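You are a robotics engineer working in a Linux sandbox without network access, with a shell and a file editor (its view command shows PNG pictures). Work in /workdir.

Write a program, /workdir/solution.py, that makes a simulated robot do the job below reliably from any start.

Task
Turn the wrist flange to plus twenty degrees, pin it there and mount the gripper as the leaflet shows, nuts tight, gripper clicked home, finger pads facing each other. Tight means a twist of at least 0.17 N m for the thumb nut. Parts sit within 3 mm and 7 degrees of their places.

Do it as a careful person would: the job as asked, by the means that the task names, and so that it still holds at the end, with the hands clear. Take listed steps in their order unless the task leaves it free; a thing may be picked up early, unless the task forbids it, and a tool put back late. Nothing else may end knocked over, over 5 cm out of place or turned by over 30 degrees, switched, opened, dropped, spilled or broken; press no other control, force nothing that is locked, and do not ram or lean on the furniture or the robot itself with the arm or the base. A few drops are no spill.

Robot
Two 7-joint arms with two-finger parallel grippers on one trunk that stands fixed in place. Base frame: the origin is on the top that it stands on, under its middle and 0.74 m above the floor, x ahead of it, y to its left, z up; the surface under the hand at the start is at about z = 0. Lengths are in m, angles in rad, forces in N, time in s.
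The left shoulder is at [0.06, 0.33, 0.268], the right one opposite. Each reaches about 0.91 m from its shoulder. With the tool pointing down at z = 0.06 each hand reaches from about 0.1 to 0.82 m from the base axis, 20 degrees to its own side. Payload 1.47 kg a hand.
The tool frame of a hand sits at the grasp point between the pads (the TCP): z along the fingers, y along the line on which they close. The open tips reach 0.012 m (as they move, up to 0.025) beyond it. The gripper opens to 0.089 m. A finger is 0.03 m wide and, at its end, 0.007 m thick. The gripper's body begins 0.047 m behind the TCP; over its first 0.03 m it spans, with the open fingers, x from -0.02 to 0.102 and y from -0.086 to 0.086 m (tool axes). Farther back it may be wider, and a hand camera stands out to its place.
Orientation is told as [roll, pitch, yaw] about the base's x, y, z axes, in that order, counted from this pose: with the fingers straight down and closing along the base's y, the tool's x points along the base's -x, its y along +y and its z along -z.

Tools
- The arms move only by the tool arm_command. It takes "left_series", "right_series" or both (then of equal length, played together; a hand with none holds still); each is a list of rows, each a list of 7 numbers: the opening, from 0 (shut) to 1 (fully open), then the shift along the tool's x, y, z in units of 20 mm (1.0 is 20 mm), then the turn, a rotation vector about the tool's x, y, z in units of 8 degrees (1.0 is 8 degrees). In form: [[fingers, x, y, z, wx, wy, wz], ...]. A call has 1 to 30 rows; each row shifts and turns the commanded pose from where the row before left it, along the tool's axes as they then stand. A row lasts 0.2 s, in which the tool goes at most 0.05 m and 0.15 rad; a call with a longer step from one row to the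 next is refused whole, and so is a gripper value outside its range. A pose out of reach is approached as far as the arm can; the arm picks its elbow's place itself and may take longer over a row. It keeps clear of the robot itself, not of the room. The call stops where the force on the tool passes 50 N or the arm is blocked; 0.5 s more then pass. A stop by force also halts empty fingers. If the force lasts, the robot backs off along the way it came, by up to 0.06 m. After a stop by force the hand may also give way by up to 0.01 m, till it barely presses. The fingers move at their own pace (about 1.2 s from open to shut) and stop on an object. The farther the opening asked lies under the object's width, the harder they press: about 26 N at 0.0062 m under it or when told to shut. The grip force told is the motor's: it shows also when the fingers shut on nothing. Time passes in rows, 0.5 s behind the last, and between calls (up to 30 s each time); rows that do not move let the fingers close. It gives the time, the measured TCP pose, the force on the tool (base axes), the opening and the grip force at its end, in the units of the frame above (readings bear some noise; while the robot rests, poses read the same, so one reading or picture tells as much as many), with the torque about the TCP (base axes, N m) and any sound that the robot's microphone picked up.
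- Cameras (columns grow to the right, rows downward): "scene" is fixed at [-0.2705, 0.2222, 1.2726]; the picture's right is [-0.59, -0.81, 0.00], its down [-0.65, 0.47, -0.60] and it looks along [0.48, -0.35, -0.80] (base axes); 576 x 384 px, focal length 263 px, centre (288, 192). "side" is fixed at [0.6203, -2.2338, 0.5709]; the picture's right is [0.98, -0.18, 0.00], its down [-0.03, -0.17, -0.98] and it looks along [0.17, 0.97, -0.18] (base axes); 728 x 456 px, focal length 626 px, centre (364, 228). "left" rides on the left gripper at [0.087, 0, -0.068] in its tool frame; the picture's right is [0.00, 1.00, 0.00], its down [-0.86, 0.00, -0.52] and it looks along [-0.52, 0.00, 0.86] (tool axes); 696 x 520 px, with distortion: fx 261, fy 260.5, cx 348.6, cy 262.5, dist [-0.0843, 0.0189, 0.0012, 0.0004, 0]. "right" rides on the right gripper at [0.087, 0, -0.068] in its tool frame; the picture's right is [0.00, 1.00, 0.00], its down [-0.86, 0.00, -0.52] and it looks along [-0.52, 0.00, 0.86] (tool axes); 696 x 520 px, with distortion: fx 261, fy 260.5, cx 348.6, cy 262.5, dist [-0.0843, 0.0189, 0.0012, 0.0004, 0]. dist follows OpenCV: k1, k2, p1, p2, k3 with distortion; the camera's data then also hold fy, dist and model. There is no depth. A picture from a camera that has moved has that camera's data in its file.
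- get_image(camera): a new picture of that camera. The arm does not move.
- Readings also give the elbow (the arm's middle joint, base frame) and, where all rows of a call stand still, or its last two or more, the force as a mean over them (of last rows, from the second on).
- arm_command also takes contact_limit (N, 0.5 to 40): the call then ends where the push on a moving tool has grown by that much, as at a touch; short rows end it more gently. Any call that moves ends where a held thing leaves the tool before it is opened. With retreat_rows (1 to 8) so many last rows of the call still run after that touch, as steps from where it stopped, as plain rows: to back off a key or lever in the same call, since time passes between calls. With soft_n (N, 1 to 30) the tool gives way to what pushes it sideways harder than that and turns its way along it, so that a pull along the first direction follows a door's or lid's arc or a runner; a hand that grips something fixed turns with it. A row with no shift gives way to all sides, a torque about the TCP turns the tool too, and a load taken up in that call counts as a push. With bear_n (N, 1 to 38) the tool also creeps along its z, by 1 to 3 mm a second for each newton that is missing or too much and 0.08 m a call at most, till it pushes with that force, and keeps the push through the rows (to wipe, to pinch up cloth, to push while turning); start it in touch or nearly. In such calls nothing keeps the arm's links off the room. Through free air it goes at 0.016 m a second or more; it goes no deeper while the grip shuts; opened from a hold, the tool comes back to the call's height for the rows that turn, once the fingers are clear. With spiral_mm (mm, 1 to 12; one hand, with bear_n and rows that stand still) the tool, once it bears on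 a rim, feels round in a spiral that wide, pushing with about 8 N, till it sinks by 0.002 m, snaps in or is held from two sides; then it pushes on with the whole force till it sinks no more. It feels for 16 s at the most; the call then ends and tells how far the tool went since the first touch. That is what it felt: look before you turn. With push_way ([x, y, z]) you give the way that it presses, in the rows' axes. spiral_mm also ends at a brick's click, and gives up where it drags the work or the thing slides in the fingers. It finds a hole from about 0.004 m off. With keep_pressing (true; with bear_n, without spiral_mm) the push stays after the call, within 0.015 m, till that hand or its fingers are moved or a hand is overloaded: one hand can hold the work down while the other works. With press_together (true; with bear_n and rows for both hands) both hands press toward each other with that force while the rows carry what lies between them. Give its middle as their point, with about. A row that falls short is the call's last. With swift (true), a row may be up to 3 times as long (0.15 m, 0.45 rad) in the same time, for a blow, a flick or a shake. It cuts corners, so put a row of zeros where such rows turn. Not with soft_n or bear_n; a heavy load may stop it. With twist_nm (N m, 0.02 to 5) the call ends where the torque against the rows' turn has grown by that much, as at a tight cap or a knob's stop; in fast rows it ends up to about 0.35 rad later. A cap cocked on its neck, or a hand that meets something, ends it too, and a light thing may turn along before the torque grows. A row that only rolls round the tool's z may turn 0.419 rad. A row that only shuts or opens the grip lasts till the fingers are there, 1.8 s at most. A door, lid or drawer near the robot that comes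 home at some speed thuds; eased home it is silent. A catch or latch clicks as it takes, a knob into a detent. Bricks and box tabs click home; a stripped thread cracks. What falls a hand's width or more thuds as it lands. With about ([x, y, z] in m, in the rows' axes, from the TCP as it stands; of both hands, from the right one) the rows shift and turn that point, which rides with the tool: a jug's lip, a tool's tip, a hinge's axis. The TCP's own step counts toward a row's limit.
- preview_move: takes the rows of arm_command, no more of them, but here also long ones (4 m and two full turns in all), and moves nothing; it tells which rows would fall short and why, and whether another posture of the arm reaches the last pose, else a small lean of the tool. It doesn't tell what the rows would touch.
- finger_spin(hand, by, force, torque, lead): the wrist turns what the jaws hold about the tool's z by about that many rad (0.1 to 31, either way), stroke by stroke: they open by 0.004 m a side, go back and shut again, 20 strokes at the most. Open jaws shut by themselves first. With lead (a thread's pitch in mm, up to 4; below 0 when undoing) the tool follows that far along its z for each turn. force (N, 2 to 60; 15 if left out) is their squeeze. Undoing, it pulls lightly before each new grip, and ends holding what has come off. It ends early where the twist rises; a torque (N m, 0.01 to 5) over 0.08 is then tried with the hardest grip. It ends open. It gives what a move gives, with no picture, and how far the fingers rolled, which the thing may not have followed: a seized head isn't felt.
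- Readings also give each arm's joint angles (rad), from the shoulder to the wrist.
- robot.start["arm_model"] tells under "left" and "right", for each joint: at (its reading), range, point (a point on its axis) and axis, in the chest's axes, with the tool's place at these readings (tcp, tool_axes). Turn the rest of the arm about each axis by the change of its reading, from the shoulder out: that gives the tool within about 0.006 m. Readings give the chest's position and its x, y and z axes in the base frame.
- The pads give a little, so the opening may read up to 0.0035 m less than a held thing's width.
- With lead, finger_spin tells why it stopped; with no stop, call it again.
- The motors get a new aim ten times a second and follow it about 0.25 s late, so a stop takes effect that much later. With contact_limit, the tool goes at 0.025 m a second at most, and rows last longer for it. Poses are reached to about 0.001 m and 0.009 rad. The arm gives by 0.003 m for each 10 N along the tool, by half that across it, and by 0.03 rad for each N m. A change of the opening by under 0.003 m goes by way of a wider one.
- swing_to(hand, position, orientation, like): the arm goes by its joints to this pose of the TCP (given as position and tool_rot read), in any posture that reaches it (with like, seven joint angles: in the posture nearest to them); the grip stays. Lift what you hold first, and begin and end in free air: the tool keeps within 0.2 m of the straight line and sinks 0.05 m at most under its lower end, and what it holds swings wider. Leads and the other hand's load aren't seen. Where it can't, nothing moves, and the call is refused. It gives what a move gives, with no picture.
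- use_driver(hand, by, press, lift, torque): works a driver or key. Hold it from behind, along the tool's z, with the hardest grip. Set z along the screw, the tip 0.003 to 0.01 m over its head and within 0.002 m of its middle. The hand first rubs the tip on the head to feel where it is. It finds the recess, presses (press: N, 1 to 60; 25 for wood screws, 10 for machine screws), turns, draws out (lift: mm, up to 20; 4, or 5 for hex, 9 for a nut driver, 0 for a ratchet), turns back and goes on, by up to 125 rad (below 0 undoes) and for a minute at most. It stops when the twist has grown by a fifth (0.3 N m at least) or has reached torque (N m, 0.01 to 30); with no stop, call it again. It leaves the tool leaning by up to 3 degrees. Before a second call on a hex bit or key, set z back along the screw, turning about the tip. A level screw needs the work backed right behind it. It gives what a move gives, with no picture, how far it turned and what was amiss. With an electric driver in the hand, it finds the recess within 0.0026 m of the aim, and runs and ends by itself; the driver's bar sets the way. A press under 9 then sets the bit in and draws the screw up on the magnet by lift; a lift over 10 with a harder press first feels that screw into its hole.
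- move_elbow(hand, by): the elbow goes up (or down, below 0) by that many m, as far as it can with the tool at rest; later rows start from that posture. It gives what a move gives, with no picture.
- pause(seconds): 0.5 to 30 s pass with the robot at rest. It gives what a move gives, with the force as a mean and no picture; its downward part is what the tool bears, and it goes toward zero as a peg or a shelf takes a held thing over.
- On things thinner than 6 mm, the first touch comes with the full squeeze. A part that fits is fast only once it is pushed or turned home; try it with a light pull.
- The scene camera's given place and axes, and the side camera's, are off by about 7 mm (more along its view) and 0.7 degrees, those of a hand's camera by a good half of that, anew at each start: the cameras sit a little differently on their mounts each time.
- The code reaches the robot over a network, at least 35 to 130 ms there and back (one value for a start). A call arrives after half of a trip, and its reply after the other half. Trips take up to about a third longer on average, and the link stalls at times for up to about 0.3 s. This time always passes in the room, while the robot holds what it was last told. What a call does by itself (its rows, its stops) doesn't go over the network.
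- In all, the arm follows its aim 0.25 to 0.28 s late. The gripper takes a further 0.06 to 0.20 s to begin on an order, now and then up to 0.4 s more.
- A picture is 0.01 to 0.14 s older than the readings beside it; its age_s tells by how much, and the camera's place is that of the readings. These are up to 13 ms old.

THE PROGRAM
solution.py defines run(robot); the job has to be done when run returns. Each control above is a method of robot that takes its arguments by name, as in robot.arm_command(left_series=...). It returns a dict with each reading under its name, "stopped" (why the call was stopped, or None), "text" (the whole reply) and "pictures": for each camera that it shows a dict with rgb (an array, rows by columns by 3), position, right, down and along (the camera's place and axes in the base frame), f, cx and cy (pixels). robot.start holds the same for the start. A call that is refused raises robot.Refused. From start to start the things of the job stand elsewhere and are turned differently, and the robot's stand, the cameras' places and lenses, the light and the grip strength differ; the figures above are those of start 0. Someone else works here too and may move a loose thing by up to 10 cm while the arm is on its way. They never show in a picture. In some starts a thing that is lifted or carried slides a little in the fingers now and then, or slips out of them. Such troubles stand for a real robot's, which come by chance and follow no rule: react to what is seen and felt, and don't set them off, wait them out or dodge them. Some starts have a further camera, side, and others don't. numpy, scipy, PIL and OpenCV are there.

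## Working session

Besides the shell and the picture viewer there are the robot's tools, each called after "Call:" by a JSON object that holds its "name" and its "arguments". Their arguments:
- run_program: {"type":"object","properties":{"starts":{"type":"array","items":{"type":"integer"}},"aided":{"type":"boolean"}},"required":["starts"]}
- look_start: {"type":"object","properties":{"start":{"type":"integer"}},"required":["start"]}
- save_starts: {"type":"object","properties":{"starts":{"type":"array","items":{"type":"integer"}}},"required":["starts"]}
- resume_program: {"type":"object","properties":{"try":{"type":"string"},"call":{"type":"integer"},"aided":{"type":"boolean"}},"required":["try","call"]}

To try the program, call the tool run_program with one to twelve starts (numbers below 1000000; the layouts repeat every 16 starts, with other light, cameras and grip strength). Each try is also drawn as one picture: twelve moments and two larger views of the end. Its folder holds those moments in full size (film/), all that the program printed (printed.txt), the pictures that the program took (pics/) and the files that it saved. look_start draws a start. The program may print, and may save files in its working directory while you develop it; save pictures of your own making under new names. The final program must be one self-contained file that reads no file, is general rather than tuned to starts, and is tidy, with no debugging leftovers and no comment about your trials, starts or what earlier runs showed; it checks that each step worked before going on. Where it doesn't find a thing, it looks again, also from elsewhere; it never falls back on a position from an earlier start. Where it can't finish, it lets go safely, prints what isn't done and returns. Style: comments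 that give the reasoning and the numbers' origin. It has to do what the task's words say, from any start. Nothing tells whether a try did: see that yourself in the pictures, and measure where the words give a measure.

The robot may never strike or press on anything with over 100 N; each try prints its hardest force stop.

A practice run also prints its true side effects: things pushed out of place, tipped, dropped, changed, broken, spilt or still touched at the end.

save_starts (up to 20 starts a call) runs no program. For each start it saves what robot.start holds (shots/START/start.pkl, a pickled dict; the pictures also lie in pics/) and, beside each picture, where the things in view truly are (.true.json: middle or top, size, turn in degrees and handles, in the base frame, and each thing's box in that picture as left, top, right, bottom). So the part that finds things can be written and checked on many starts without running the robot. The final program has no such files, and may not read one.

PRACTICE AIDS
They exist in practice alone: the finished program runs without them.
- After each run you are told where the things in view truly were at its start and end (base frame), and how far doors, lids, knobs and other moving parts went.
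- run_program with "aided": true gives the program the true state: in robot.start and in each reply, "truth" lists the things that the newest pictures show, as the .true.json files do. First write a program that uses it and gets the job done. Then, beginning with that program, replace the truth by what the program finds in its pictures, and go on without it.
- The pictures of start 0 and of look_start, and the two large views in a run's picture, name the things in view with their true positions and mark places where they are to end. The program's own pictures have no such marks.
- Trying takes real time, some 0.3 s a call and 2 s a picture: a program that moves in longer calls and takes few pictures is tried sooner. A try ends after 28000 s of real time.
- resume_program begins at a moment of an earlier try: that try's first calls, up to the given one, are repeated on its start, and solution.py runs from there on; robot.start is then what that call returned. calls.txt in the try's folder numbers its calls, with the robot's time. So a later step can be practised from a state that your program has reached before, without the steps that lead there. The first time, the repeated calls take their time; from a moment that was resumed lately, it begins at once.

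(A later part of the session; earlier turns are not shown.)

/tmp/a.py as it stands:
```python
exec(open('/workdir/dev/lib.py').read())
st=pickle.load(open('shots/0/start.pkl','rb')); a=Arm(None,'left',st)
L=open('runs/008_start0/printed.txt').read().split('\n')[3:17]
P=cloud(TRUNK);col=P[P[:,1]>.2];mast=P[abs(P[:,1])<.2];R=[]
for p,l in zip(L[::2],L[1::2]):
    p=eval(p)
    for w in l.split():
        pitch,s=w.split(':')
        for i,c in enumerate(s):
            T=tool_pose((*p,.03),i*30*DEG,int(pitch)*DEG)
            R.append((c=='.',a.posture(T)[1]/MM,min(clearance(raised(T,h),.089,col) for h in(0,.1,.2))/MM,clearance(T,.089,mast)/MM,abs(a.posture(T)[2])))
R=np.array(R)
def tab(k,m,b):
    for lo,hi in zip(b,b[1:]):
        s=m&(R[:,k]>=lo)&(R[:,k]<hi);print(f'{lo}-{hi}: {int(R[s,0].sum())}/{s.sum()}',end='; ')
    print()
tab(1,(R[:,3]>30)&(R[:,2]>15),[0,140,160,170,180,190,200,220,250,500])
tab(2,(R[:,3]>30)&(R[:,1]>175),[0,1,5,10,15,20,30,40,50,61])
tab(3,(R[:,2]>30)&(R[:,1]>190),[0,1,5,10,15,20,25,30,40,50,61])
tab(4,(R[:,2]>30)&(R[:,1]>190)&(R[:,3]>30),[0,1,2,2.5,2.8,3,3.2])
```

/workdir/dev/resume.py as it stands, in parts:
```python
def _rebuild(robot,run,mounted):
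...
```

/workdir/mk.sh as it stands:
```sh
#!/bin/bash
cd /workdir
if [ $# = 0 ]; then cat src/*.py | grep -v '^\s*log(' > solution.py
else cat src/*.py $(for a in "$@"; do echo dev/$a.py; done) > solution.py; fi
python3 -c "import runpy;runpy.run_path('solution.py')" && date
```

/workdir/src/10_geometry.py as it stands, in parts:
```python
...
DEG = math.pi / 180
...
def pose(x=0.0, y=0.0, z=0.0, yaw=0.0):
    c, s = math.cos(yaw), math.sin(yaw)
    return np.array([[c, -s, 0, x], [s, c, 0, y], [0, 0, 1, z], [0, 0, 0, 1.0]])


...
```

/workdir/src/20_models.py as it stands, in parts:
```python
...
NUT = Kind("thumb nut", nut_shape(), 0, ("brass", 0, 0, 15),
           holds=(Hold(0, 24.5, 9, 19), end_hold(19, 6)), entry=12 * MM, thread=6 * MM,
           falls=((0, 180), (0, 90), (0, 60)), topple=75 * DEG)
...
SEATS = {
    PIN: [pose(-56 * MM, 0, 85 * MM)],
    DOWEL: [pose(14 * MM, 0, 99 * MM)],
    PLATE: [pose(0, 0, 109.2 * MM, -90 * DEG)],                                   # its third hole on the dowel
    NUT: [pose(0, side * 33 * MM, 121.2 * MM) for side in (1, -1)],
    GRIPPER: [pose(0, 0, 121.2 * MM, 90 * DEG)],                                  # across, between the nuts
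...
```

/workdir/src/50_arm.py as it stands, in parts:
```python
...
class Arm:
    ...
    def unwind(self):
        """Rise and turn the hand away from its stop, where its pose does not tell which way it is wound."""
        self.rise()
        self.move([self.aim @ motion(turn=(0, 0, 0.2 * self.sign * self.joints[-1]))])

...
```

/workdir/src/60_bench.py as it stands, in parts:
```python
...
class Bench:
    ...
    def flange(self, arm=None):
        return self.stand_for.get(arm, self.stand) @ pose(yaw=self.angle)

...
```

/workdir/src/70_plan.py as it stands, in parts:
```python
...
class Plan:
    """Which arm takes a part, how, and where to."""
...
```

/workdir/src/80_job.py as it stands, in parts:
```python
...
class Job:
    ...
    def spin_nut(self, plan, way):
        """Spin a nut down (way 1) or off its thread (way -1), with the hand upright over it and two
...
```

```bash
cd /workdir && tail -n 14 runs/031_start67/log.txt | cut -c1-330; echo; grep -vE 'found|candidate|confirm|preview|sightings' runs/032_start60/log.txt | tail -n 32 | cut -c1-220; echo; grep -vE 'found|candidate|preview' runs/033_start55/log.txt | tail -n 22 | cut -c1-220; ./mk.sh debug
```

```text
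[0 0s v17]   candidate thumb nut 0.72 [324.94 -54.97   0.  ] -0.57 1.0
[0 0s v17] found thumb nut [324.94 -54.97   0.  ] true None
[0 0s v17]   candidate gripper finger 0.84 [ 168.15 -235.36    0.  ] 174.39 1.0
[0 0s v17] found gripper finger [ 168.15 -235.36    0.  ] true None
[0 0s v17]   candidate gripper finger 0.82 [ 391.02 -199.54    0.  ] 165.69 1.0
[0 0s v17] found gripper finger [ 391.02 -199.54    0.  ] true None
[0 0s v17] found dowel [306.05 167.4   22.  ] true None
[6 933s v17]    > finger_spin fingers rolled: 11.868 | strokes: 7 | stopped: it turns too hard, or the strokes slip, at about 0.20 N m
[6 933s v17] spin [-0.37 -1.23 12.08] 3.14 37.0 true None
[8 994s v17]    > finger_spin fingers rolled: 12.566 | strokes: 5
[8 994s v17] spin [ 0.73 -1.83 14.08] 3.14 38.2 true None
[10 1049s v17]    > finger_spin fingers rolled: 8.203 | strokes: 5 | stopped: the twist at the wrist rose to the torque asked for
[10 1049s v17] spin [-0.07 -0.23 12.78] -2.51 37.8 true None
[14 1054s v17] real 281.96 cpu 22.85

[0 0s v8] calib left [ 1.5   1.61 -0.08] [-0.03 -0.32  0.28] [279.43  10.43] 0.09 -0.02 0.83
[0 0s v17] calib right [2.18 3.42 2.18] [-0.15 -0.07  0.01] [279.61  10.03] -0.01 0.03 0.83
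[28 200s v28] examine index pin [0.65, 0.82, 0.72] [170.63  -2.2    8.  ] [-1.  0.  0.] true None
[28 200s v28] plan index pin 20 right 21.19 twist 2.46 0.07 lean 22.5 22.5 open 68.23 4.36 False [-0.32 -0.26]
[38 234s v30] gripped 27.6 45.9 46.7 [-0.2 -0.2 -0.5] [-1.02 -0.32 -0.48] [ 0.1   0.02  0.95  2.77 -1.66  0.14 -1.18]
[38 234s v30] in hand  None
[56 272s v33] examine index pin [0.16, 0.72, 0.7] [ 408.28 -380.82    8.  ] [-1.  0.  0.] true None
[56 272s v33] SETBACK the index pin had to be set down for another grip [ 0.64 -0.17 -0.73  2.72 -0.21  0.56 -1.75]
[57 275s v33] plan index pin 9 right 7.86 twist -1.43 1.68 lean 30.0 60.0 open 28.4 1.95 True (0, 0)
[66 290s v35] gripped 27.9 16.1 16.4 [-0.1 -0.3  0.2] [-0.14 -0.09  0.15] [-1.11 -0.04  1.21  2.78 -1.29  0.46  2.35]
[66 290s v35] in hand  None
[69 304s v35] in hand  None [ 1.16 -0.55  0.46  2.93 -1.27  0.79 -0.9 ]
[71 305s v35]   gap index pin [ 0.15  1.   30.72] [-1.1  0.3  0.4] [] true None held None
[72 309s v35]   gap index pin [-0.35  0.9  10.32] [0.  1.2 0.9] [] true None held None
[72 309s v35]   gap index pin [-0.35  0.9  10.32] [0.  1.2 0.9] [] true None held None
[72 309s v35]   gap index pin [-0.35  0.9  10.32] [0.  1.2 0.9] [] true None held None
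[73 311s v35]   gap index pin [-0.45  0.7  10.02] [0.6 0.3 1.3] [] true None held None
[74 321s v35]    > arm_command the right tool went since the first touch: [-0.0002, -0.001, -0.0018] | stopped in row 3 (right hand): it sank and bears again, or is held from two sides; the commanded pose is now the meas
[80 333s v37] angle 20.96 [ 0.1  -0.09] true []
[80 333s v37] inspect index pin [ 0.07 -0.52  0.06] 0.0 0.78 true None
[80 333s v37] real 248.64 cpu 46.27

[0 0s v8] calib left [1.12 0.83 5.85] [ 0.38  0.04 -0.35] [230.48 -89.89] -0.11 0.02 0.79
[0 0s v17] calib right [-0.1   5.41 -3.36] [-0.39 -0.1  -0.12] [229.89 -90.16] 0.04 0.17 0.81
[4 826s v19] angle 20.52 [-0.04 -0.  ] true []
[4 826s v19] inspect gripper finger [ -0.76   0.74 -17.08] -1.32 0.45 true None
[14 838s v22] examine gripper finger [0.8, 0, 0, 0, 0, 0.03] [226.21 -93.21 171.2 ] [0. 0. 1.] true None
[15 840s v22] plan gripper finger 60 right 2.97 twist -0.6 -0.65 lean 0.08 0.08 open 30.0 0.65 True (0, 0)
[18 856s v23] confirm gripper finger [0.22 0.72] -1.3 0.92 1 true None
[20 858s v24] confirm gripper finger [-0.03 -0.46] 0.34 0.9 1 true None
[24 864s v24] gripped 25.6 18.0 18.0 [-0.4 -0.6 -0.5] [-0.46 -0.21  0.  ] [ 1.69 -0.8  -0.61  2.64 -0.45  1.24  1.03]
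[24 864s v24] in hand  None
[26 868s v24] in hand  None [ 1.71 -0.85 -0.53  2.57 -0.4   1.36  1.06]
[28 870s v24]   gap gripper finger [-0.97 -0.33 16.2 ] [0.1 0.  0. ] ['snap'] true None held None
[29 873s v24]    > arm_command heard: pop
[29 873s v24]   gap gripper finger [ 0.33 -0.33  2.4 ] [1.3 3.2 1.4] ['snap', 'pop'] true None held None
[29 873s v24]   gap gripper finger [ 0.33 -0.33  2.4 ] [1.3 3.2 1.4] ['snap', 'pop'] true None held None
[29 873s v24]   gap gripper finger [ 0.33 -0.33  2.4 ] [1.3 3.2 1.4] ['snap', 'pop'] true None held None
[30 874s v24]   gap gripper finger [-0.27 -0.03  0.5 ] [1.9 2.4 1.5] ['snap', 'pop'] true None held None
[36 882s v26] angle 20.44 [0.09 0.09] true []
[36 882s v26] inspect gripper finger [-0.25 -0.03  0.03] -0.24 0.88 true None
[36 882s v26] real 114.97 cpu 26.97
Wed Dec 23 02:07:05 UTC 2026
```

```bash
cd /workdir && grep -l "heard: .*pop" runs/*/log.txt; for f in $(grep -l "heard: .*pop" runs/0[12]*/log.txt); do echo $f; grep -E "heard|DONE" $f | cut -c1-140; done; cat > dev/probe.py <<'E'
def _run(robot):
    global FIRM
    FIRM=0.6
    j=_rebuild(robot,'023_start67',4); b=j.bench
    th=[t for t in b.things if t.seat is SEATS[NUT][0]][0]; a=b.arms[0]; a.unwind()
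    print(j.spin_nut(Plan(th,a,None,b.flange(a)@pose(yaw=-.5*DEG)@th.seat,th.seat),1))
E
./mk.sh debug resume probe
```

```text
runs/009_start2/log.txt
runs/011_start21/log.txt
runs/014_start24/log.txt
runs/014_start26/log.txt
runs/017_start47/log.txt
runs/023_start56/log.txt
runs/033_start55/log.txt
runs/011_start21/log.txt
[236 762s v58]    > arm_command the left tool went since the first touch: [-0.0003, 0.0003, -0.0008] | heard: snap | stopped in row 3 (left 
[268 822s v64]    > arm_command heard: pop
[290 854s v70]    > arm_command heard: snap
runs/014_start24/log.txt
[227 738s v53]    > arm_command heard: snap
[278 811s v65]    > arm_command heard: pop
[279 813s v65]    > arm_command the right tool went since the first touch: [0.0004, 0.0001, 0.0001] | heard: snap | stopped in row 3 (right 
[288 831s v67] DONE True ['snap', 'pop', 'snap']
runs/014_start26/log.txt
[219 690s v53]    > arm_command heard: snap
[274 779s v65]    > arm_command heard: pop
[282 795s v67] DONE False ['snap', 'pop']
runs/017_start47/log.txt
[271 905s v47]    > arm_command heard: snap
[300 956s v51]    > arm_command heard: pop
[301 957s v51]    > arm_command heard: snap
[337 1034s v57] DONE True ['snap', 'pop', 'snap'] []
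runs/023_start56/log.txt
[212 741s v41]    > arm_command the right tool went since the first touch: [-0.0002, -0.0005, -0.007] | heard: snap | stopped in row 3 (righ
[258 820s v49]    > arm_command heard: pop
[268 838s v51]    > arm_command heard: snap
[271 847s v51] DONE True ['snap', 'pop', 'snap'] 0
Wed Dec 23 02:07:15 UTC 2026
```

Call:
{"name": "resume_program", "arguments": {"try": "023_start67", "call": 212}}

```text
start 67: the program ran to its end; ended at 1097 s after 21 calls; force stops 0; side effects: none; picture: runs/034_start67/film.png
truly, at the start (base frame, m): index pin middle [0.135, 0.218, 0.024], turned -48.0 degrees; dowel middle [0.306, 0.167, 0.033], turned -105.0 degrees; adapter plate middle [0.086, 0.082, 0.011], turned -74.0 degrees; gripper finger middle [0.168, -0.238, 0.024], turned 173.0 degrees; gripper finger middle [0.391, -0.202, 0.024], turned 167.0 degrees; thumb nut middle [0.325, -0.056, 0.01], turned 167.0 degrees; thumb nut middle [0.118, -0.209, 0.01], turned -132.0 degrees; air gripper middle [0.252, -0.225, 0.03], turned -173.0 degrees; wrist flange middle [0.227, 0.01, 0.102], turned to -0.0 degrees (shut -45.0, open 45.0); leaflet middle [0.531, 0.143, 0.133], turned -99.0 degrees; pin block middle [0.311, 0.186, 0.015], turned -105.0 degrees
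truly, at the end (base frame, m): index pin middle [0.178, -0.01, 0.109], turned -115.0 degrees; dowel middle [0.243, 0.015, 0.11], turned -123.0 degrees; adapter plate middle [0.23, 0.009, 0.12], turned -70.0 degrees; gripper finger middle [0.168, -0.238, 0.024], turned 173.0 degrees; gripper finger middle [0.391, -0.202, 0.024], turned 167.0 degrees; thumb nut middle [0.242, -0.021, 0.13], turned -135.0 degrees; thumb nut middle [0.218, 0.041, 0.13], turned 39.0 degrees; air gripper middle [0.252, -0.225, 0.03], turned -173.0 degrees; wrist flange middle [0.227, 0.009, 0.102], turned to 20.7 degrees (shut -45.0, open 45.0); pin block middle [0.311, 0.186, 0.015], turned -105.0 degrees; leaflet middle [0.531, 0.143, 0.133], turned -99.0 degrees
truly, parts that move: wrist flange turns from -45 (shut) to 45 (open) degrees: -0 at the start, -0 to 20.8 on the way, 20.7 at the end
True
```

```bash
cd /workdir && tail -n 12 runs/034_start67/log.txt | cut -c1-330; ./mk.sh debug
```

```text
[0 0s v17] found gripper finger [ 391.02 -199.54    0.  ] true None
[0 0s v17] found dowel [306.05 167.4   22.  ] true None
[6 912s v17]    > finger_spin fingers rolled: 9.896 | strokes: 6 | stopped: it turns too hard, or the strokes slip, at about 0.32 N m
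[6 912s v17] spin [-0.67 -0.53 11.58] -0.85 37.0 true None
[8 983s v17]    > finger_spin fingers rolled: 10.105 | strokes: 10
[8 983s v17] spin [-0.17 -0.03 12.48] -1.54 38.2 true None
[10 1034s v17]    > finger_spin fingers rolled: 12.566 | strokes: 6
[10 1034s v17] spin [ 0.43 -0.63 12.08] -1.54 37.9 true None
[12 1086s v17]    > finger_spin fingers rolled: 12.566 | strokes: 6
[12 1086s v17] spin [-0.37  0.07 13.28] -1.54 37.9 true None
[16 1092s v17]    > arm_command stopped in row 4 (right hand): the torque grew by the amount asked; the commanded pose is now the measured one
[21 1097s v17] real 453.73 cpu 18.9
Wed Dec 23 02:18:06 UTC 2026
```

Call:
{"name": "run_program", "arguments": {"starts": [49,58,66,68,69,72,75,76,79,80]}}

```text
start 49: the program ran to its end; ended at 897 s after 292 calls; force stops 0; side effects: none; picture: runs/035_start49/film.png
truly, at the start (base frame, m): index pin middle [0.342, -0.041, 0.024], turned -143.0 degrees; dowel middle [0.266, 0.218, 0.033], turned -96.0 degrees; adapter plate middle [0.37, 0.225, 0.011], turned 168.0 degrees; gripper finger middle [0.34, -0.254, 0.024], turned -37.0 degrees; gripper finger middle [0.099, -0.058, 0.024], turned 134.0 degrees; thumb nut middle [0.359, -0.132, 0.01], turned 79.0 degrees; thumb nut middle [0.099, 0.015, 0.01], turned 83.0 degrees; air gripper middle [0.233, -0.079, 0.03], turned -99.0 degrees; leaflet middle [0.546, 0.019, 0.133], turned -90.0 degrees; wrist flange middle [0.227, 0.06, 0.102], turned to -0.0 degrees (shut -45.0, open 45.0); pin block middle [0.268, 0.238, 0.015], turned -96.0 degrees
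truly, at the end (base frame, m): index pin middle [0.177, 0.041, 0.109], turned -165.0 degrees; adapter plate middle [0.23, 0.06, 0.12], turned -70.0 degrees; gripper finger middle [0.216, 0.054, 0.195], turned -69.0 degrees; gripper finger middle [0.245, 0.065, 0.195], turned 111.0 degrees; thumb nut middle [0.242, 0.029, 0.13], turned 110.0 degrees; thumb nut middle [0.218, 0.091, 0.13], turned -174.0 degrees; air gripper middle [0.23, 0.06, 0.151], turned -69.0 degrees
truly, parts that move: wrist flange turns from -45 (shut) to 45 (open) degrees: -0 at the start, -0 to 20.8 on the way, 20.5 at the end
Setback: the gripper finger had to be set down for another grip.
The gripper is mounted.

start 58: the program ran to its end; ended at 788 s after 261 calls; force stops 0; side effects: none; picture: runs/035_start58/film.png
truly, at the start (base frame, m): index pin middle [0.471, 0.174, 0.024], turned -70.0 degrees; adapter plate middle [0.315, 0.173, 0.011], turned 77.0 degrees; gripper finger middle [0.29, -0.406, 0.024], turned -64.0 degrees; gripper finger middle [0.368, -0.122, 0.024], turned 10.0 degrees; thumb nut middle [0.391, 0.075, 0.01], turned -23.0 degrees; air gripper middle [0.446, 0.045, 0.03], turned -174.0 degrees; leaflet middle [0.612, 0.125, 0.133], turned -91.0 degrees; wrist flange middle [0.277, 0.01, 0.102], turned to -0.0 degrees (shut -45.0, open 45.0); pin block middle [0.125, 0.112, 0.015], turned -91.0 degrees
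truly, at the end (base frame, m): index pin middle [0.228, -0.01, 0.109], turned -85.0 degrees; adapter plate middle [0.28, 0.01, 0.12], turned -69.0 degrees; gripper finger middle [0.265, 0.004, 0.195], turned -70.0 degrees; gripper finger middle [0.295, 0.015, 0.195], turned 111.0 degrees; thumb nut middle [0.268, 0.041, 0.13], turned -83.0 degrees; thumb nut middle [0.292, -0.021, 0.13], turned -178.0 degrees; air gripper middle [0.28, 0.01, 0.151], turned 111.0 degrees
truly, parts that move: wrist flange turns from -45 (shut) to 45 (open) degrees: -0 at the start, -0 to 21.3 on the way, 20.6 at the end
The gripper is mounted.

start 66: the program ran to its end; ended at 342 s after 146 calls; force stops 0; side effects: none; picture: runs/035_start66/film.png
truly, at the start (base frame, m): index pin middle [0.278, -0.03, 0.024], turned -15.0 degrees; dowel middle [0.344, 0.259, 0.033], turned -119.0 degrees; adapter plate middle [0.425, 0.123, 0.011], turned 116.0 degrees; gripper finger middle [0.201, -0.156, 0.024], turned -41.0 degrees; gripper finger middle [0.216, -0.044, 0.024], turned 11.0 degrees; thumb nut middle [0.295, -0.183, 0.01], turned 71.0 degrees; thumb nut middle [0.22, 0.005, 0.01], turned 136.0 degrees; air gripper middle [0.268, -0.275, 0.03], turned -64.0 degrees; wrist flange middle [0.277, 0.11, 0.102], turned to -0.0 degrees (shut -45.0, open 45.0); pin block middle [0.353, 0.276, 0.015], turned -119.0 degrees; leaflet middle [0.595, 0.148, 0.133], turned -90.0 degrees
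truly, at the end (base frame, m): index pin middle [0.227, 0.091, 0.109], turned -24.0 degrees; adapter plate middle [0.451, 0.103, 0.011], turned -96.0 degrees; gripper finger middle [0.201, -0.156, 0.024], turned -41.0 degrees; gripper finger middle [0.216, -0.044, 0.024], turned 11.0 degrees; thumb nut middle [0.295, -0.183, 0.01], turned 71.0 degrees; thumb nut middle [0.22, 0.005, 0.01], turned 136.0 degrees; air gripper middle [0.268, -0.275, 0.03], turned -64.0 degrees
truly, parts that move: wrist flange turns from -45 (shut) to 45 (open) degrees: -0 at the start, -0.5 to 19.8 on the way, 19.8 at the end
Setback: the left arm did not get through (stopped in row 26 (left hand): the held thing left the tool; the commanded pose is now the measured one).
Setback: no grip of the adapter plate is in reach.
Setback: no grip of the adapter plate is in reach.
Setback: no grip of the adapter plate is in reach.
Setback: no grip of the adapter plate is in reach.
Setback: no grip of the adapter plate is in reach.
Setback: no grip of the adapter plate is in reach.
Setback: no grip of the adapter plate is in reach.
Setback: no grip of the adapter plate is in reach.
Setback: no grip of the adapter plate is in reach.
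Setback: no grip of the adapter plate is in reach.
Setback: no grip of the adapter plate is in reach.
Setback: no grip of the adapter plate is in reach.
Setback: no grip of the adapter plate is in reach.
Not done: fit the adapter plate; fit the first thumb nut; fit the second thumb nut; fit the air gripper; fit the first gripper finger; fit the second gripper finger; make sure that the gripper is clicked home.

start 68: the program ran to its end; ended at 866 s after 265 calls; force stops 0; side effects: none; picture: runs/035_start68/film.png
truly, at the start (base frame, m): index pin middle [0.367, 0.164, 0.024], turned 81.0 degrees; adapter plate middle [0.282, 0.2, 0.011], turned 2.0 degrees; gripper finger middle [0.255, -0.08, 0.024], turned -33.0 degrees; gripper finger middle [0.283, -0.154, 0.024], turned -171.0 degrees; thumb nut middle [0.066, 0.173, 0.01], turned 36.0 degrees; thumb nut middle [0.315, -0.064, 0.01], turned -176.0 degrees; air gripper middle [0.377, 0.026, 0.03], turned 29.0 degrees; wrist flange middle [0.227, 0.01, 0.102], turned to -0.0 degrees (shut -45.0, open 45.0); leaflet middle [0.538, 0.014, 0.133], turned -89.0 degrees
truly, at the end (base frame, m): index pin middle [0.177, -0.009, 0.109], turned 63.0 degrees; adapter plate middle [0.23, 0.01, 0.12], turned -70.0 degrees; gripper finger middle [0.245, 0.016, 0.195], turned 111.0 degrees; gripper finger middle [0.216, 0.005, 0.195], turned -70.0 degrees; thumb nut middle [0.219, 0.041, 0.13], turned 34.0 degrees; thumb nut middle [0.241, -0.021, 0.13], turned -106.0 degrees; air gripper middle [0.23, 0.01, 0.151], turned -70.0 degrees
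truly, parts that move: wrist flange turns from -45 (shut) to 45 (open) degrees: -0 at the start, -0.2 to 20.6 on the way, 20.1 at the end
The gripper is mounted.

start 69: the program ran to its end; ended at 870 s after 298 calls; force stops 0; side effects: none; picture: runs/035_start69/film.png
truly, at the start (base frame, m): index pin middle [0.368, 0.178, 0.024], turned 86.0 degrees; dowel middle [0.271, 0.183, 0.033], turned -96.0 degrees; adapter plate middle [0.34, 0.317, 0.011], turned 94.0 degrees; gripper finger middle [0.27, -0.199, 0.024], turned 169.0 degrees; gripper finger middle [0.402, -0.113, 0.024], turned 164.0 degrees; thumb nut middle [0.083, 0.063, 0.01], turned 11.0 degrees; thumb nut middle [0.12, 0.11, 0.01], turned 159.0 degrees; air gripper middle [0.362, 0.059, 0.03], turned -61.0 degrees; leaflet middle [0.546, 0.096, 0.133], turned -92.0 degrees; wrist flange middle [0.227, 0.06, 0.102], turned to -0.0 degrees (shut -45.0, open 45.0); pin block middle [0.274, 0.203, 0.015], turned -96.0 degrees
truly, at the end (base frame, m): index pin middle [0.177, 0.041, 0.109], turned 66.0 degrees; adapter plate middle [0.23, 0.06, 0.12], turned -69.0 degrees; gripper finger middle [0.245, 0.066, 0.195], turned 110.0 degrees; gripper finger middle [0.216, 0.055, 0.195], turned -69.0 degrees; thumb nut middle [0.242, 0.029, 0.13], turned -109.0 degrees; thumb nut middle [0.218, 0.091, 0.13], turned -83.0 degrees; air gripper middle [0.23, 0.06, 0.151], turned -70.0 degrees
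truly, parts that move: wrist flange turns from -45 (shut) to 45 (open) degrees: -0 at the start, -0 to 20.7 on the way, 20.6 at the end
Setback: the adapter plate has moved.
The gripper is mounted.

start 72: the program ran to its end; ended at 841 s after 275 calls; force stops 0; side effects: none; picture: runs/035_start72/film.png
truly, at the start (base frame, m): index pin middle [0.326, -0.014, 0.024], turned -152.0 degrees; adapter plate middle [0.296, 0.238, 0.011], turned -8.0 degrees; gripper finger middle [0.205, -0.293, 0.024], turned 165.0 degrees; gripper finger middle [0.258, -0.205, 0.024], turned 59.0 degrees; thumb nut middle [0.348, -0.064, 0.01], turned -92.0 degrees; thumb nut middle [0.12, 0.017, 0.01], turned -120.0 degrees; air gripper middle [0.018, -0.16, 0.03], turned 55.0 degrees; wrist flange middle [0.227, 0.01, 0.102], turned to -0.0 degrees (shut -45.0, open 45.0); leaflet middle [0.543, 0.103, 0.133], turned -90.0 degrees; pin block middle [0.145, 0.186, 0.015], turned -70.0 degrees
truly, at the end (base frame, m): index pin middle [0.177, -0.009, 0.109], turned -178.0 degrees; dowel middle [0.243, 0.014, 0.11], turned -130.0 degrees; adapter plate middle [0.231, 0.01, 0.12], turned -70.0 degrees; gripper finger middle [0.216, 0.004, 0.195], turned -71.0 degrees; gripper finger middle [0.245, 0.015, 0.195], turned 110.0 degrees; thumb nut middle [0.241, -0.021, 0.13], turned -37.0 degrees; thumb nut middle [0.219, 0.041, 0.13], turned 9.0 degrees; air gripper middle [0.231, 0.01, 0.151], turned 110.0 degrees
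truly, parts that move: wrist flange turns from -45 (shut) to 45 (open) degrees: -0 at the start, -0 to 21.2 on the way, 19.4 at the end
The gripper is mounted.

start 75: the program ran to its end; ended at 930 s after 324 calls; force stops 0; side effects: none; picture: runs/035_start75/film.png
truly, at the start (base frame, m): index pin middle [0.36, 0.186, 0.024], turned 161.0 degrees; dowel middle [0.22, 0.039, 0.033], turned -66.0 degrees; adapter plate middle [0.311, 0.091, 0.011], turned 73.0 degrees; gripper finger middle [0.264, -0.422, 0.024], turned -140.0 degrees; gripper finger middle [0.122, -0.031, 0.024], turned 44.0 degrees; thumb nut middle [0.405, -0.066, 0.01], turned -66.0 degrees; thumb nut middle [0.311, -0.422, 0.01], turned -118.0 degrees; air gripper middle [0.289, -0.275, 0.03], turned -124.0 degrees; wrist flange middle [0.227, -0.09, 0.102], turned to -0.0 degrees (shut -45.0, open 45.0); leaflet middle [0.545, -0.1, 0.133], turned -89.0 degrees; pin block middle [0.211, 0.057, 0.015], turned -66.0 degrees
truly, at the end (base frame, m): index pin middle [0.177, -0.109, 0.109], turned 125.0 degrees; adapter plate middle [0.23, -0.09, 0.12], turned -70.0 degrees; gripper finger middle [0.216, -0.096, 0.195], turned -69.0 degrees; gripper finger middle [0.245, -0.085, 0.195], turned 111.0 degrees; thumb nut middle [0.218, -0.059, 0.13], turned -31.0 degrees; thumb nut middle [0.242, -0.121, 0.13], turned -46.0 degrees; air gripper middle [0.23, -0.09, 0.151], turned -69.0 degrees
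truly, parts that move: wrist flange turns from -45 (shut) to 45 (open) degrees: -0 at the start, -0 to 20.7 on the way, 20.5 at the end
Setback: the thumb nut has moved.
Setback: the gripper finger had to be set down for another grip.
The gripper is mounted.

start 76: the program ran to its end; ended at 895 s after 293 calls; force stops 0; side effects: none; picture: runs/035_start76/film.png
truly, at the start (base frame, m): index pin middle [0.142, 0.04, 0.024], turned 70.0 degrees; dowel middle [0.286, 0.131, 0.033], turned -63.0 degrees; adapter plate middle [0.171, 0.3, 0.011], turned -87.0 degrees; gripper finger middle [0.236, -0.155, 0.024], turned 107.0 degrees; gripper finger middle [0.17, -0.297, 0.024], turned -129.0 degrees; thumb nut middle [0.227, -0.357, 0.01], turned 108.0 degrees; thumb nut middle [0.306, -0.26, 0.01], turned -68.0 degrees; air gripper middle [0.419, -0.133, 0.03], turned 101.0 degrees; wrist flange middle [0.277, 0.01, 0.102], turned to -0.0 degrees (shut -45.0, open 45.0); leaflet middle [0.576, 0.097, 0.133], turned -93.0 degrees; pin block middle [0.277, 0.149, 0.015], turned -63.0 degrees
truly, at the end (base frame, m): index pin middle [0.227, -0.009, 0.109], turned -23.0 degrees; dowel middle [0.293, 0.015, 0.11], turned -69.0 degrees; adapter plate middle [0.281, 0.01, 0.12], turned -70.0 degrees; gripper finger middle [0.295, 0.015, 0.195], turned 111.0 degrees; gripper finger middle [0.266, 0.004, 0.195], turned -69.0 degrees; thumb nut middle [0.269, 0.041, 0.13], turned -159.0 degrees; thumb nut middle [0.291, -0.021, 0.13], turned -7.0 degrees; air gripper middle [0.281, 0.01, 0.151], turned 111.0 degrees
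truly, parts that move: wrist flange turns from -45 (shut) to 45 (open) degrees: -0 at the start, -0 to 20.7 on the way, 20.3 at the end
Setback: the adapter plate had to be set down for another grip.
The gripper is mounted.

start 79: the program ran to its end; ended at 865 s after 276 calls; force stops 0; side effects: none; picture: runs/035_start79/film.png
truly, at the start (base frame, m): index pin middle [0.243, 0.003, 0.024], turned -77.0 degrees; dowel middle [0.297, 0.257, 0.033], turned -93.0 degrees; adapter plate middle [0.416, 0.148, 0.011], turned 90.0 degrees; gripper finger middle [0.356, 0.139, 0.024], turned -67.0 degrees; gripper finger middle [0.298, -0.098, 0.024], turned 100.0 degrees; thumb nut middle [0.238, -0.193, 0.01], turned -149.0 degrees; thumb nut middle [0.133, -0.145, 0.01], turned 154.0 degrees; air gripper middle [0.399, 0.037, 0.03], turned 175.0 degrees; wrist flange middle [0.277, 0.11, 0.102], turned to -0.0 degrees (shut -45.0, open 45.0); leaflet middle [0.566, 0.209, 0.133], turned -91.0 degrees; pin block middle [0.298, 0.277, 0.015], turned -93.0 degrees
truly, at the end (base frame, m): index pin middle [0.227, 0.091, 0.109], turned -44.0 degrees; adapter plate middle [0.28, 0.11, 0.12], turned -70.0 degrees; gripper finger middle [0.265, 0.105, 0.195], turned -70.0 degrees; gripper finger middle [0.295, 0.116, 0.195], turned 110.0 degrees; thumb nut middle [0.291, 0.079, 0.13], turned -108.0 degrees; thumb nut middle [0.269, 0.141, 0.13], turned -130.0 degrees; air gripper middle [0.28, 0.11, 0.151], turned 110.0 degrees
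truly, parts that move: wrist flange turns from -45 (shut) to 45 (open) degrees: -0 at the start, -1.4 to 20.6 on the way, 20.2 at the end
The gripper is mounted.

start 80: the program ran to its end; ended at 835 s after 265 calls; force stops 0; side effects: none; picture: runs/035_start80/film.png
truly, at the start (base frame, m): index pin middle [0.337, 0.138, 0.024], turned -129.0 degrees; dowel middle [0.27, 0.165, 0.033], turned -109.0 degrees; adapter plate middle [0.095, 0.183, 0.011], turned -6.0 degrees; gripper finger middle [0.193, 0.107, 0.024], turned -105.0 degrees; gripper finger middle [0.318, -0.193, 0.024], turned -137.0 degrees; thumb nut middle [0.371, 0.025, 0.01], turned -166.0 degrees; thumb nut middle [0.209, -0.111, 0.01], turned 178.0 degrees; air gripper middle [0.378, -0.239, 0.03], turned 79.0 degrees; leaflet middle [0.507, 0.078, 0.133], turned -93.0 degrees; wrist flange middle [0.277, 0.01, 0.102], turned to -0.0 degrees (shut -45.0, open 45.0); pin block middle [0.276, 0.183, 0.015], turned -109.0 degrees
truly, at the end (base frame, m): index pin middle [0.227, -0.009, 0.109], turned -151.0 degrees; adapter plate middle [0.28, 0.01, 0.12], turned -70.0 degrees; gripper finger middle [0.295, 0.016, 0.195], turned 110.0 degrees; gripper finger middle [0.265, 0.005, 0.195], turned -69.0 degrees; thumb nut middle [0.291, -0.021, 0.13], turned 126.0 degrees; thumb nut middle [0.269, 0.041, 0.13], turned 178.0 degrees; air gripper middle [0.28, 0.01, 0.151], turned 110.0 degrees
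truly, parts that move: wrist flange turns from -45 (shut) to 45 (open) degrees: -0 at the start, -0.4 to 20.4 on the way, 19.7 at the end
The gripper is mounted.
```

```bash
cd /workdir; cp -r src /tmp/src_035; grep -vE 'found|candidate|sightings' runs/035_start66/log.txt | sed -n '1,200p' | awk '/plan adapter/{f=1} f' | head -n 70 | cut -c1-260; cat /tmp/v.py; ls runs/035_start66/film
```

```text
[101 193s v27] plan adapter plate 19 left 4.46 twist 2.54 -0.44 lean 0.08 0.08 open 60.0 0.29 True (0, 0)
[103 195s v27] preview every row is in reach
[106 205s v28] confirm adapter plate [ 0.18 -0.17] -0.0 0.86 1 true None
[108 207s v29] confirm adapter plate [-0.36 -0.2 ] 0.11 0.85 1 true None
[108 207s v29] confirm adapter plate [0.15 0.09] 0.01 0.85 1 true None
[112 213s v29] gripped 23.3 47.9 48.0 [-0.7  0.3  0.7] [0.28 0.67 0.48] [ 0.4   0.23  0.11  2.44 -0.06  0.47  2.59]
[112 213s v29] in hand  None
[114 220s v29]    > arm_command stopped in row 26 (left hand): the held thing left the tool; the commanded pose is now the measured one
[114 220s v29] SETBACK the left arm did not get through (stopped in row 26 (left hand): the held thing left the tool; the commanded pose is now the measured one) [ 0.65 -0.36  0.03  2.52  0.02  0.97  0.57]
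[115 222s v29] LOST []
[133 251s v37] confirm air gripper [ 0.18 -0.02] 0.19 0.76 5 true None
[133 251s v37] confirm pin block [ 0.67 -0.  ] -0.05 0.84 1 true None
[133 251s v37] confirm thumb nut [-0.61  0.08] 0.0 0.79 1 true None
[133 251s v37] confirm thumb nut [0.38 0.55] -0.0 0.84 1 true None
[133 251s v37] confirm gripper finger [0.65 0.16] 1.41 0.79 1 true None
[133 251s v37] confirm gripper finger [-0.04  0.07] -1.69 0.8 1 true None
[135 273s v37] preview every row is in reach
[139 282s v38] preview every row is in reach
[142 288s v39] preview every row is in reach
[144 294s v40] examine adapter plate [0.49, 0.86, 0.83, 0.2, 0.2, 0.69] [455.74 102.11  20.28] [ 0.    0.38 -0.92] true None
[144 294s v40] SETBACK no grip of the adapter plate is in reach [ 0.78  0.2  -0.26  2.29  0.09  0.66  1.83]
[145 307s v40] SETBACK no grip of the adapter plate is in reach [ 0.77 -0.09 -0.24  1.92 -0.02  1.3   1.91]
[145 307s v40] SETBACK no grip of the adapter plate is in reach [ 0.77 -0.09 -0.24  1.92 -0.02  1.3   1.91]
[145 307s v40] SETBACK no grip of the adapter plate is in reach [ 0.77 -0.09 -0.24  1.92 -0.02  1.3   1.91]
[145 307s v40] SETBACK no grip of the adapter plate is in reach [ 0.77 -0.09 -0.24  1.92 -0.02  1.3   1.91]
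[145 307s v40] SETBACK no grip of the adapter plate is in reach [ 0.77 -0.09 -0.24  1.92 -0.02  1.3   1.91]
[145 307s v40] SETBACK no grip of the adapter plate is in reach [ 0.77 -0.09 -0.24  1.92 -0.02  1.3   1.91]
[145 307s v40] SETBACK no grip of the adapter plate is in reach [ 0.77 -0.09 -0.24  1.92 -0.02  1.3   1.91]
[145 307s v40] SETBACK no grip of the adapter plate is in reach [ 0.77 -0.09 -0.24  1.92 -0.02  1.3   1.91]
[145 307s v40] SETBACK no grip of the adapter plate is in reach [ 0.77 -0.09 -0.24  1.92 -0.02  1.3   1.91]
[145 307s v40] SETBACK no grip of the adapter plate is in reach [ 0.77 -0.09 -0.24  1.92 -0.02  1.3   1.91]
[145 307s v40] SETBACK no grip of the adapter plate is in reach [ 0.77 -0.09 -0.24  1.92 -0.02  1.3   1.91]
[145 307s v40] SETBACK no grip of the adapter plate is in reach [ 0.77 -0.09 -0.24  1.92 -0.02  1.3   1.91]
[146 342s v40] DONE False [] 7
[146 342s v40] real 640.63 cpu 122.53
exec(open('/workdir/dev/lib.py').read())
# usage: run x y z half views...
run=sys.argv[1]; c=np.array(sys.argv[2:5],float); h=float(sys.argv[5]); vs=load(run); ims=[]
for i in map(int,sys.argv[6:]):
    v=vs[i]; p=v.project(c[None])[0]; r=h*v.focal[0]/norm(v.camera[:3,3]-c); k=200/r
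    im=cv2.warpAffine(((v.raw[:,:,::-1]/255.)**.8*255).astype(np.uint8),np.array([[k,0,200-k*p[0]],[0,k,200-k*p[1]]]),(400,400),flags=cv2.INTER_CUBIC)
    cv2.putText(im,str(v.no),(3,14),0,.5,(0,255,255),1); ims.append(im)
sheet(ims,min(3,len(ims)))
00_0s.png
01_23s.png
02_43s.png
03_58s.png
04_88s.png
05_115s.png
06_132s.png
07_156s.png
08_187s.png
09_228s.png
10_288s.png
11_342s.png
```

View /workdir/runs/035_start66/film.png

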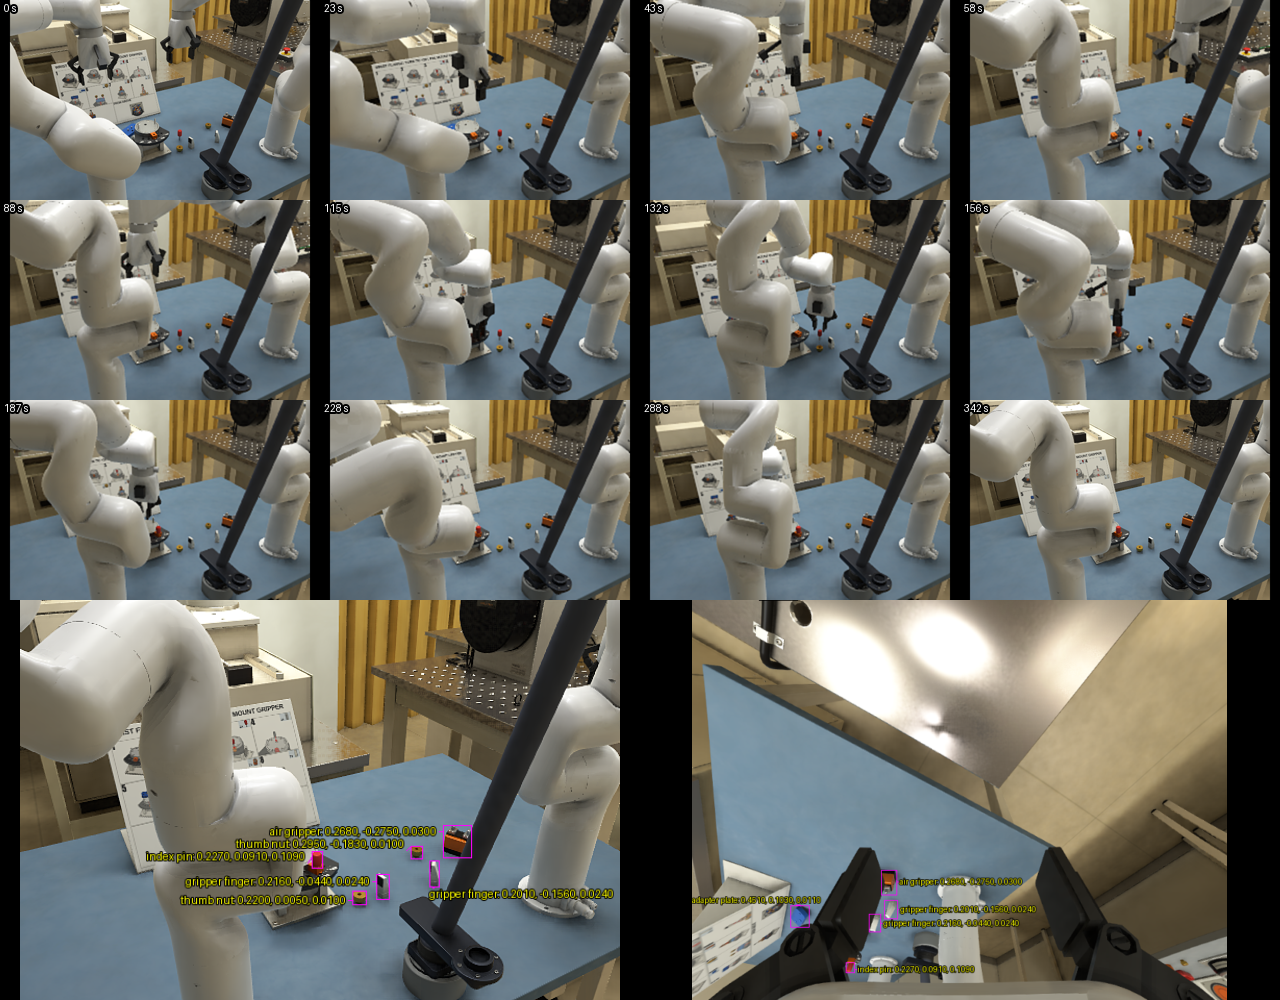

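```bash
cd /workdir && python3 /tmp/v.py 035_start66 0.455 0.102 0.01 0.1 38 39 40; cat dev/lib.py; cat /tmp/mc.py
```

```text
import sys,glob,pickle,json,os,time
for f in sorted(glob.glob('/workdir/src/[1-8]*.py')): exec(compile(open(f).read(),f,'exec'))
np.set_printoptions(precision=3,suppress=True,linewidth=160)
def oldview(f,mount,w=.0888):
    d=pickle.load(open(f+'.pkl','rb')); c=dict(d['cam'],rgb=cv2.imread(f+'.png')[:,:,::-1].copy())
    T=np.eye(4);T[:3,3]=d['pose'][0];T[:3,:3]=d['pose'][1]
    return View(c,mount,T,w)
def overlay(v,items,size=400,pad=1.25,blockers=(),label='',gamma=.8):
    px=np.concatenate([edges_in_view(v,s,T,blockers)[1] for s,T in items])
    al=np.concatenate([v.project(apply(T,s.skin[:,:3])) for s,T in items])
    al=np.clip(al,0,v.size)
    c=(al.min(0)+al.max(0))/2; h=max(20,np.ptp(al,axis=0).max()/2*pad); k=size/2/h
    im=cv2.warpAffine(((v.raw[:,:,::-1]/255.)**gamma*255).astype(np.uint8),np.array([[k,0,size/2-k*c[0]],[0,k,size/2-k*c[1]]]),(size,size),flags=cv2.INTER_CUBIC)
    for p in (px-c)*k+size/2: cv2.circle(im,tuple((p*16).round().astype(int).tolist()),10,(0,255,0),-1,cv2.LINE_AA,4)
    cv2.putText(im,label,(3,12),0,0.4,(0,255,255),1)
    return im
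def sheet(ims,cols,f='/workdir/v/a.png'):
    ims=list(ims)
    while len(ims)%cols: ims.append(ims[0]*0)
    cv2.imwrite(f,np.vstack([np.hstack(ims[i:i+cols]) for i in range(0,len(ims),cols)]))
def tune(make,par,views,T,keys=None,rounds=3,blockers=()):
    def score(p):
        s=make(**p);t=0
        for v in views:
            _,px,n,l=edges_in_view(v,s,T,blockers); e=np.maximum(edge_strength(v,px,n,l),0); t+=np.sqrt(e).mean()
        return t/len(views)
    best=score(par)
    for st in (1,.5,.25)[:rounds]:
        for k in keys or par:
            for sg in(1,-1):
                while True:
                    q=dict(par);q[k]+=sg*st;sc=score(q)
                    if sc<=best: break
                    best,par=sc,q
    print(round(best,3),par); return par
def load(run,err=True,n=None):
    ds=pickle.load(open(f'/workdir/runs/{run}/views.pk','rb')); ms=[Mount(),Mount()]; vs=[]
    for d in ds[:n]:
        v=View(dict(d['cam'],rgb=cv2.imdecode(d['png'],1)[:,:,::-1].copy()),ms[d['mount']],d['tool'],d['opening'])
        if err: v.mount.error=d['error']
        v.truth=d['truth']; v.fresh=d.get('fresh'); v.no=len(vs); v.side=d['mount']; v.call=d['call']; vs.append(v)
    return vs
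SURVEYS=['009_start0','009_start2']+[f'010_start{i}' for i in (1,3,4,6,7,8,9,10,11,12,13)]
def _T(t): return pose(*t['centre'][:2],t['foot_top_z'][0],t['yaw']*DEG)
def true_scene(v):
    tr=v.truth; stand=pose(*tr['wrist flange'][0]['pivot']); easel=_T(tr['leaflet'][0])@pose(y=-.0975,yaw=90*DEG)
    th=[(k,_T(t)@pose(y=-.001*(k is FINGER))) for k in (PIN,DOWEL,PLATE,NUT,GRIPPER,FINGER,BLOCK) for t in tr.get(k.name,[])]
    return stand,easel,th
def log(*a): LOG.append(a)
LOG=[]
def off(*a): return None
import sys; A=sys.argv[1:]; sys.argv=['x','lib']
exec(open('/tmp/t.py').read())
def case(seed):
    rng=np.random.default_rng(seed); s=int(rng.integers(16)); b=layout(s)
    kind=[PIN,DOWEL,NUT,FINGER,PIN,DOWEL,PLATE,GRIPPER][seed%8]
    for k,seats in SEATS.items():
        if k is kind: break
        for t,seat in zip(b.loose(k),seats): t.seat=seat; t.pose=b.flange()@seat
    if not b.loose(kind): b.things.append(Thing(kind,UPRIGHT))
    t=b.loose(kind)[0]; bl=b.blockers(t)
    while True:
        ri=int(rng.integers(1,len(kind.rests))); rest=kind.rests[ri]; level=.008*(rng.random()<.25 and kind not in(PLATE,GRIPPER))
        a=rng.uniform(70,290)*DEG; r=rng.uniform(.04,.115 if kind in(PLATE,GRIPPER) else .1); rel=np.array([r*math.cos(a),r*math.sin(a)])
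        T=b.stand@pose(*rel,level,rng.uniform(0,6.3))@pose(*-apply(rest,kind.middle)[:2])@rest
        pts=apply(T,cloud(kind.shape))+(0,0,.0003)
        if level and (abs(rel)>(.056,.07)).any(): continue
        if not any(sh.contains(apply(inverse(U),pts)).any() for sh,U in bl): break
    t.pose=T; return b,t,f'{seed} L{s} {(b.stand[:2,3]*100).round()} {kind.name[-6:]} r{ri} z{level*1000:.0f} {(rel/MM).round()}'
if A[0]!='lib':
  for seed in map(int,A):
    b,t,d=case(seed); t0=time.time(); tol,o=opts(b,Planner(b),[t])
    print(d,tol,(desc(*o[0],len(o))[7:]+(' SLANT' if any(o[0][1].slant) else '')) if o else 'NONE','%.0fs'%(time.time()-t0),flush=True)
```

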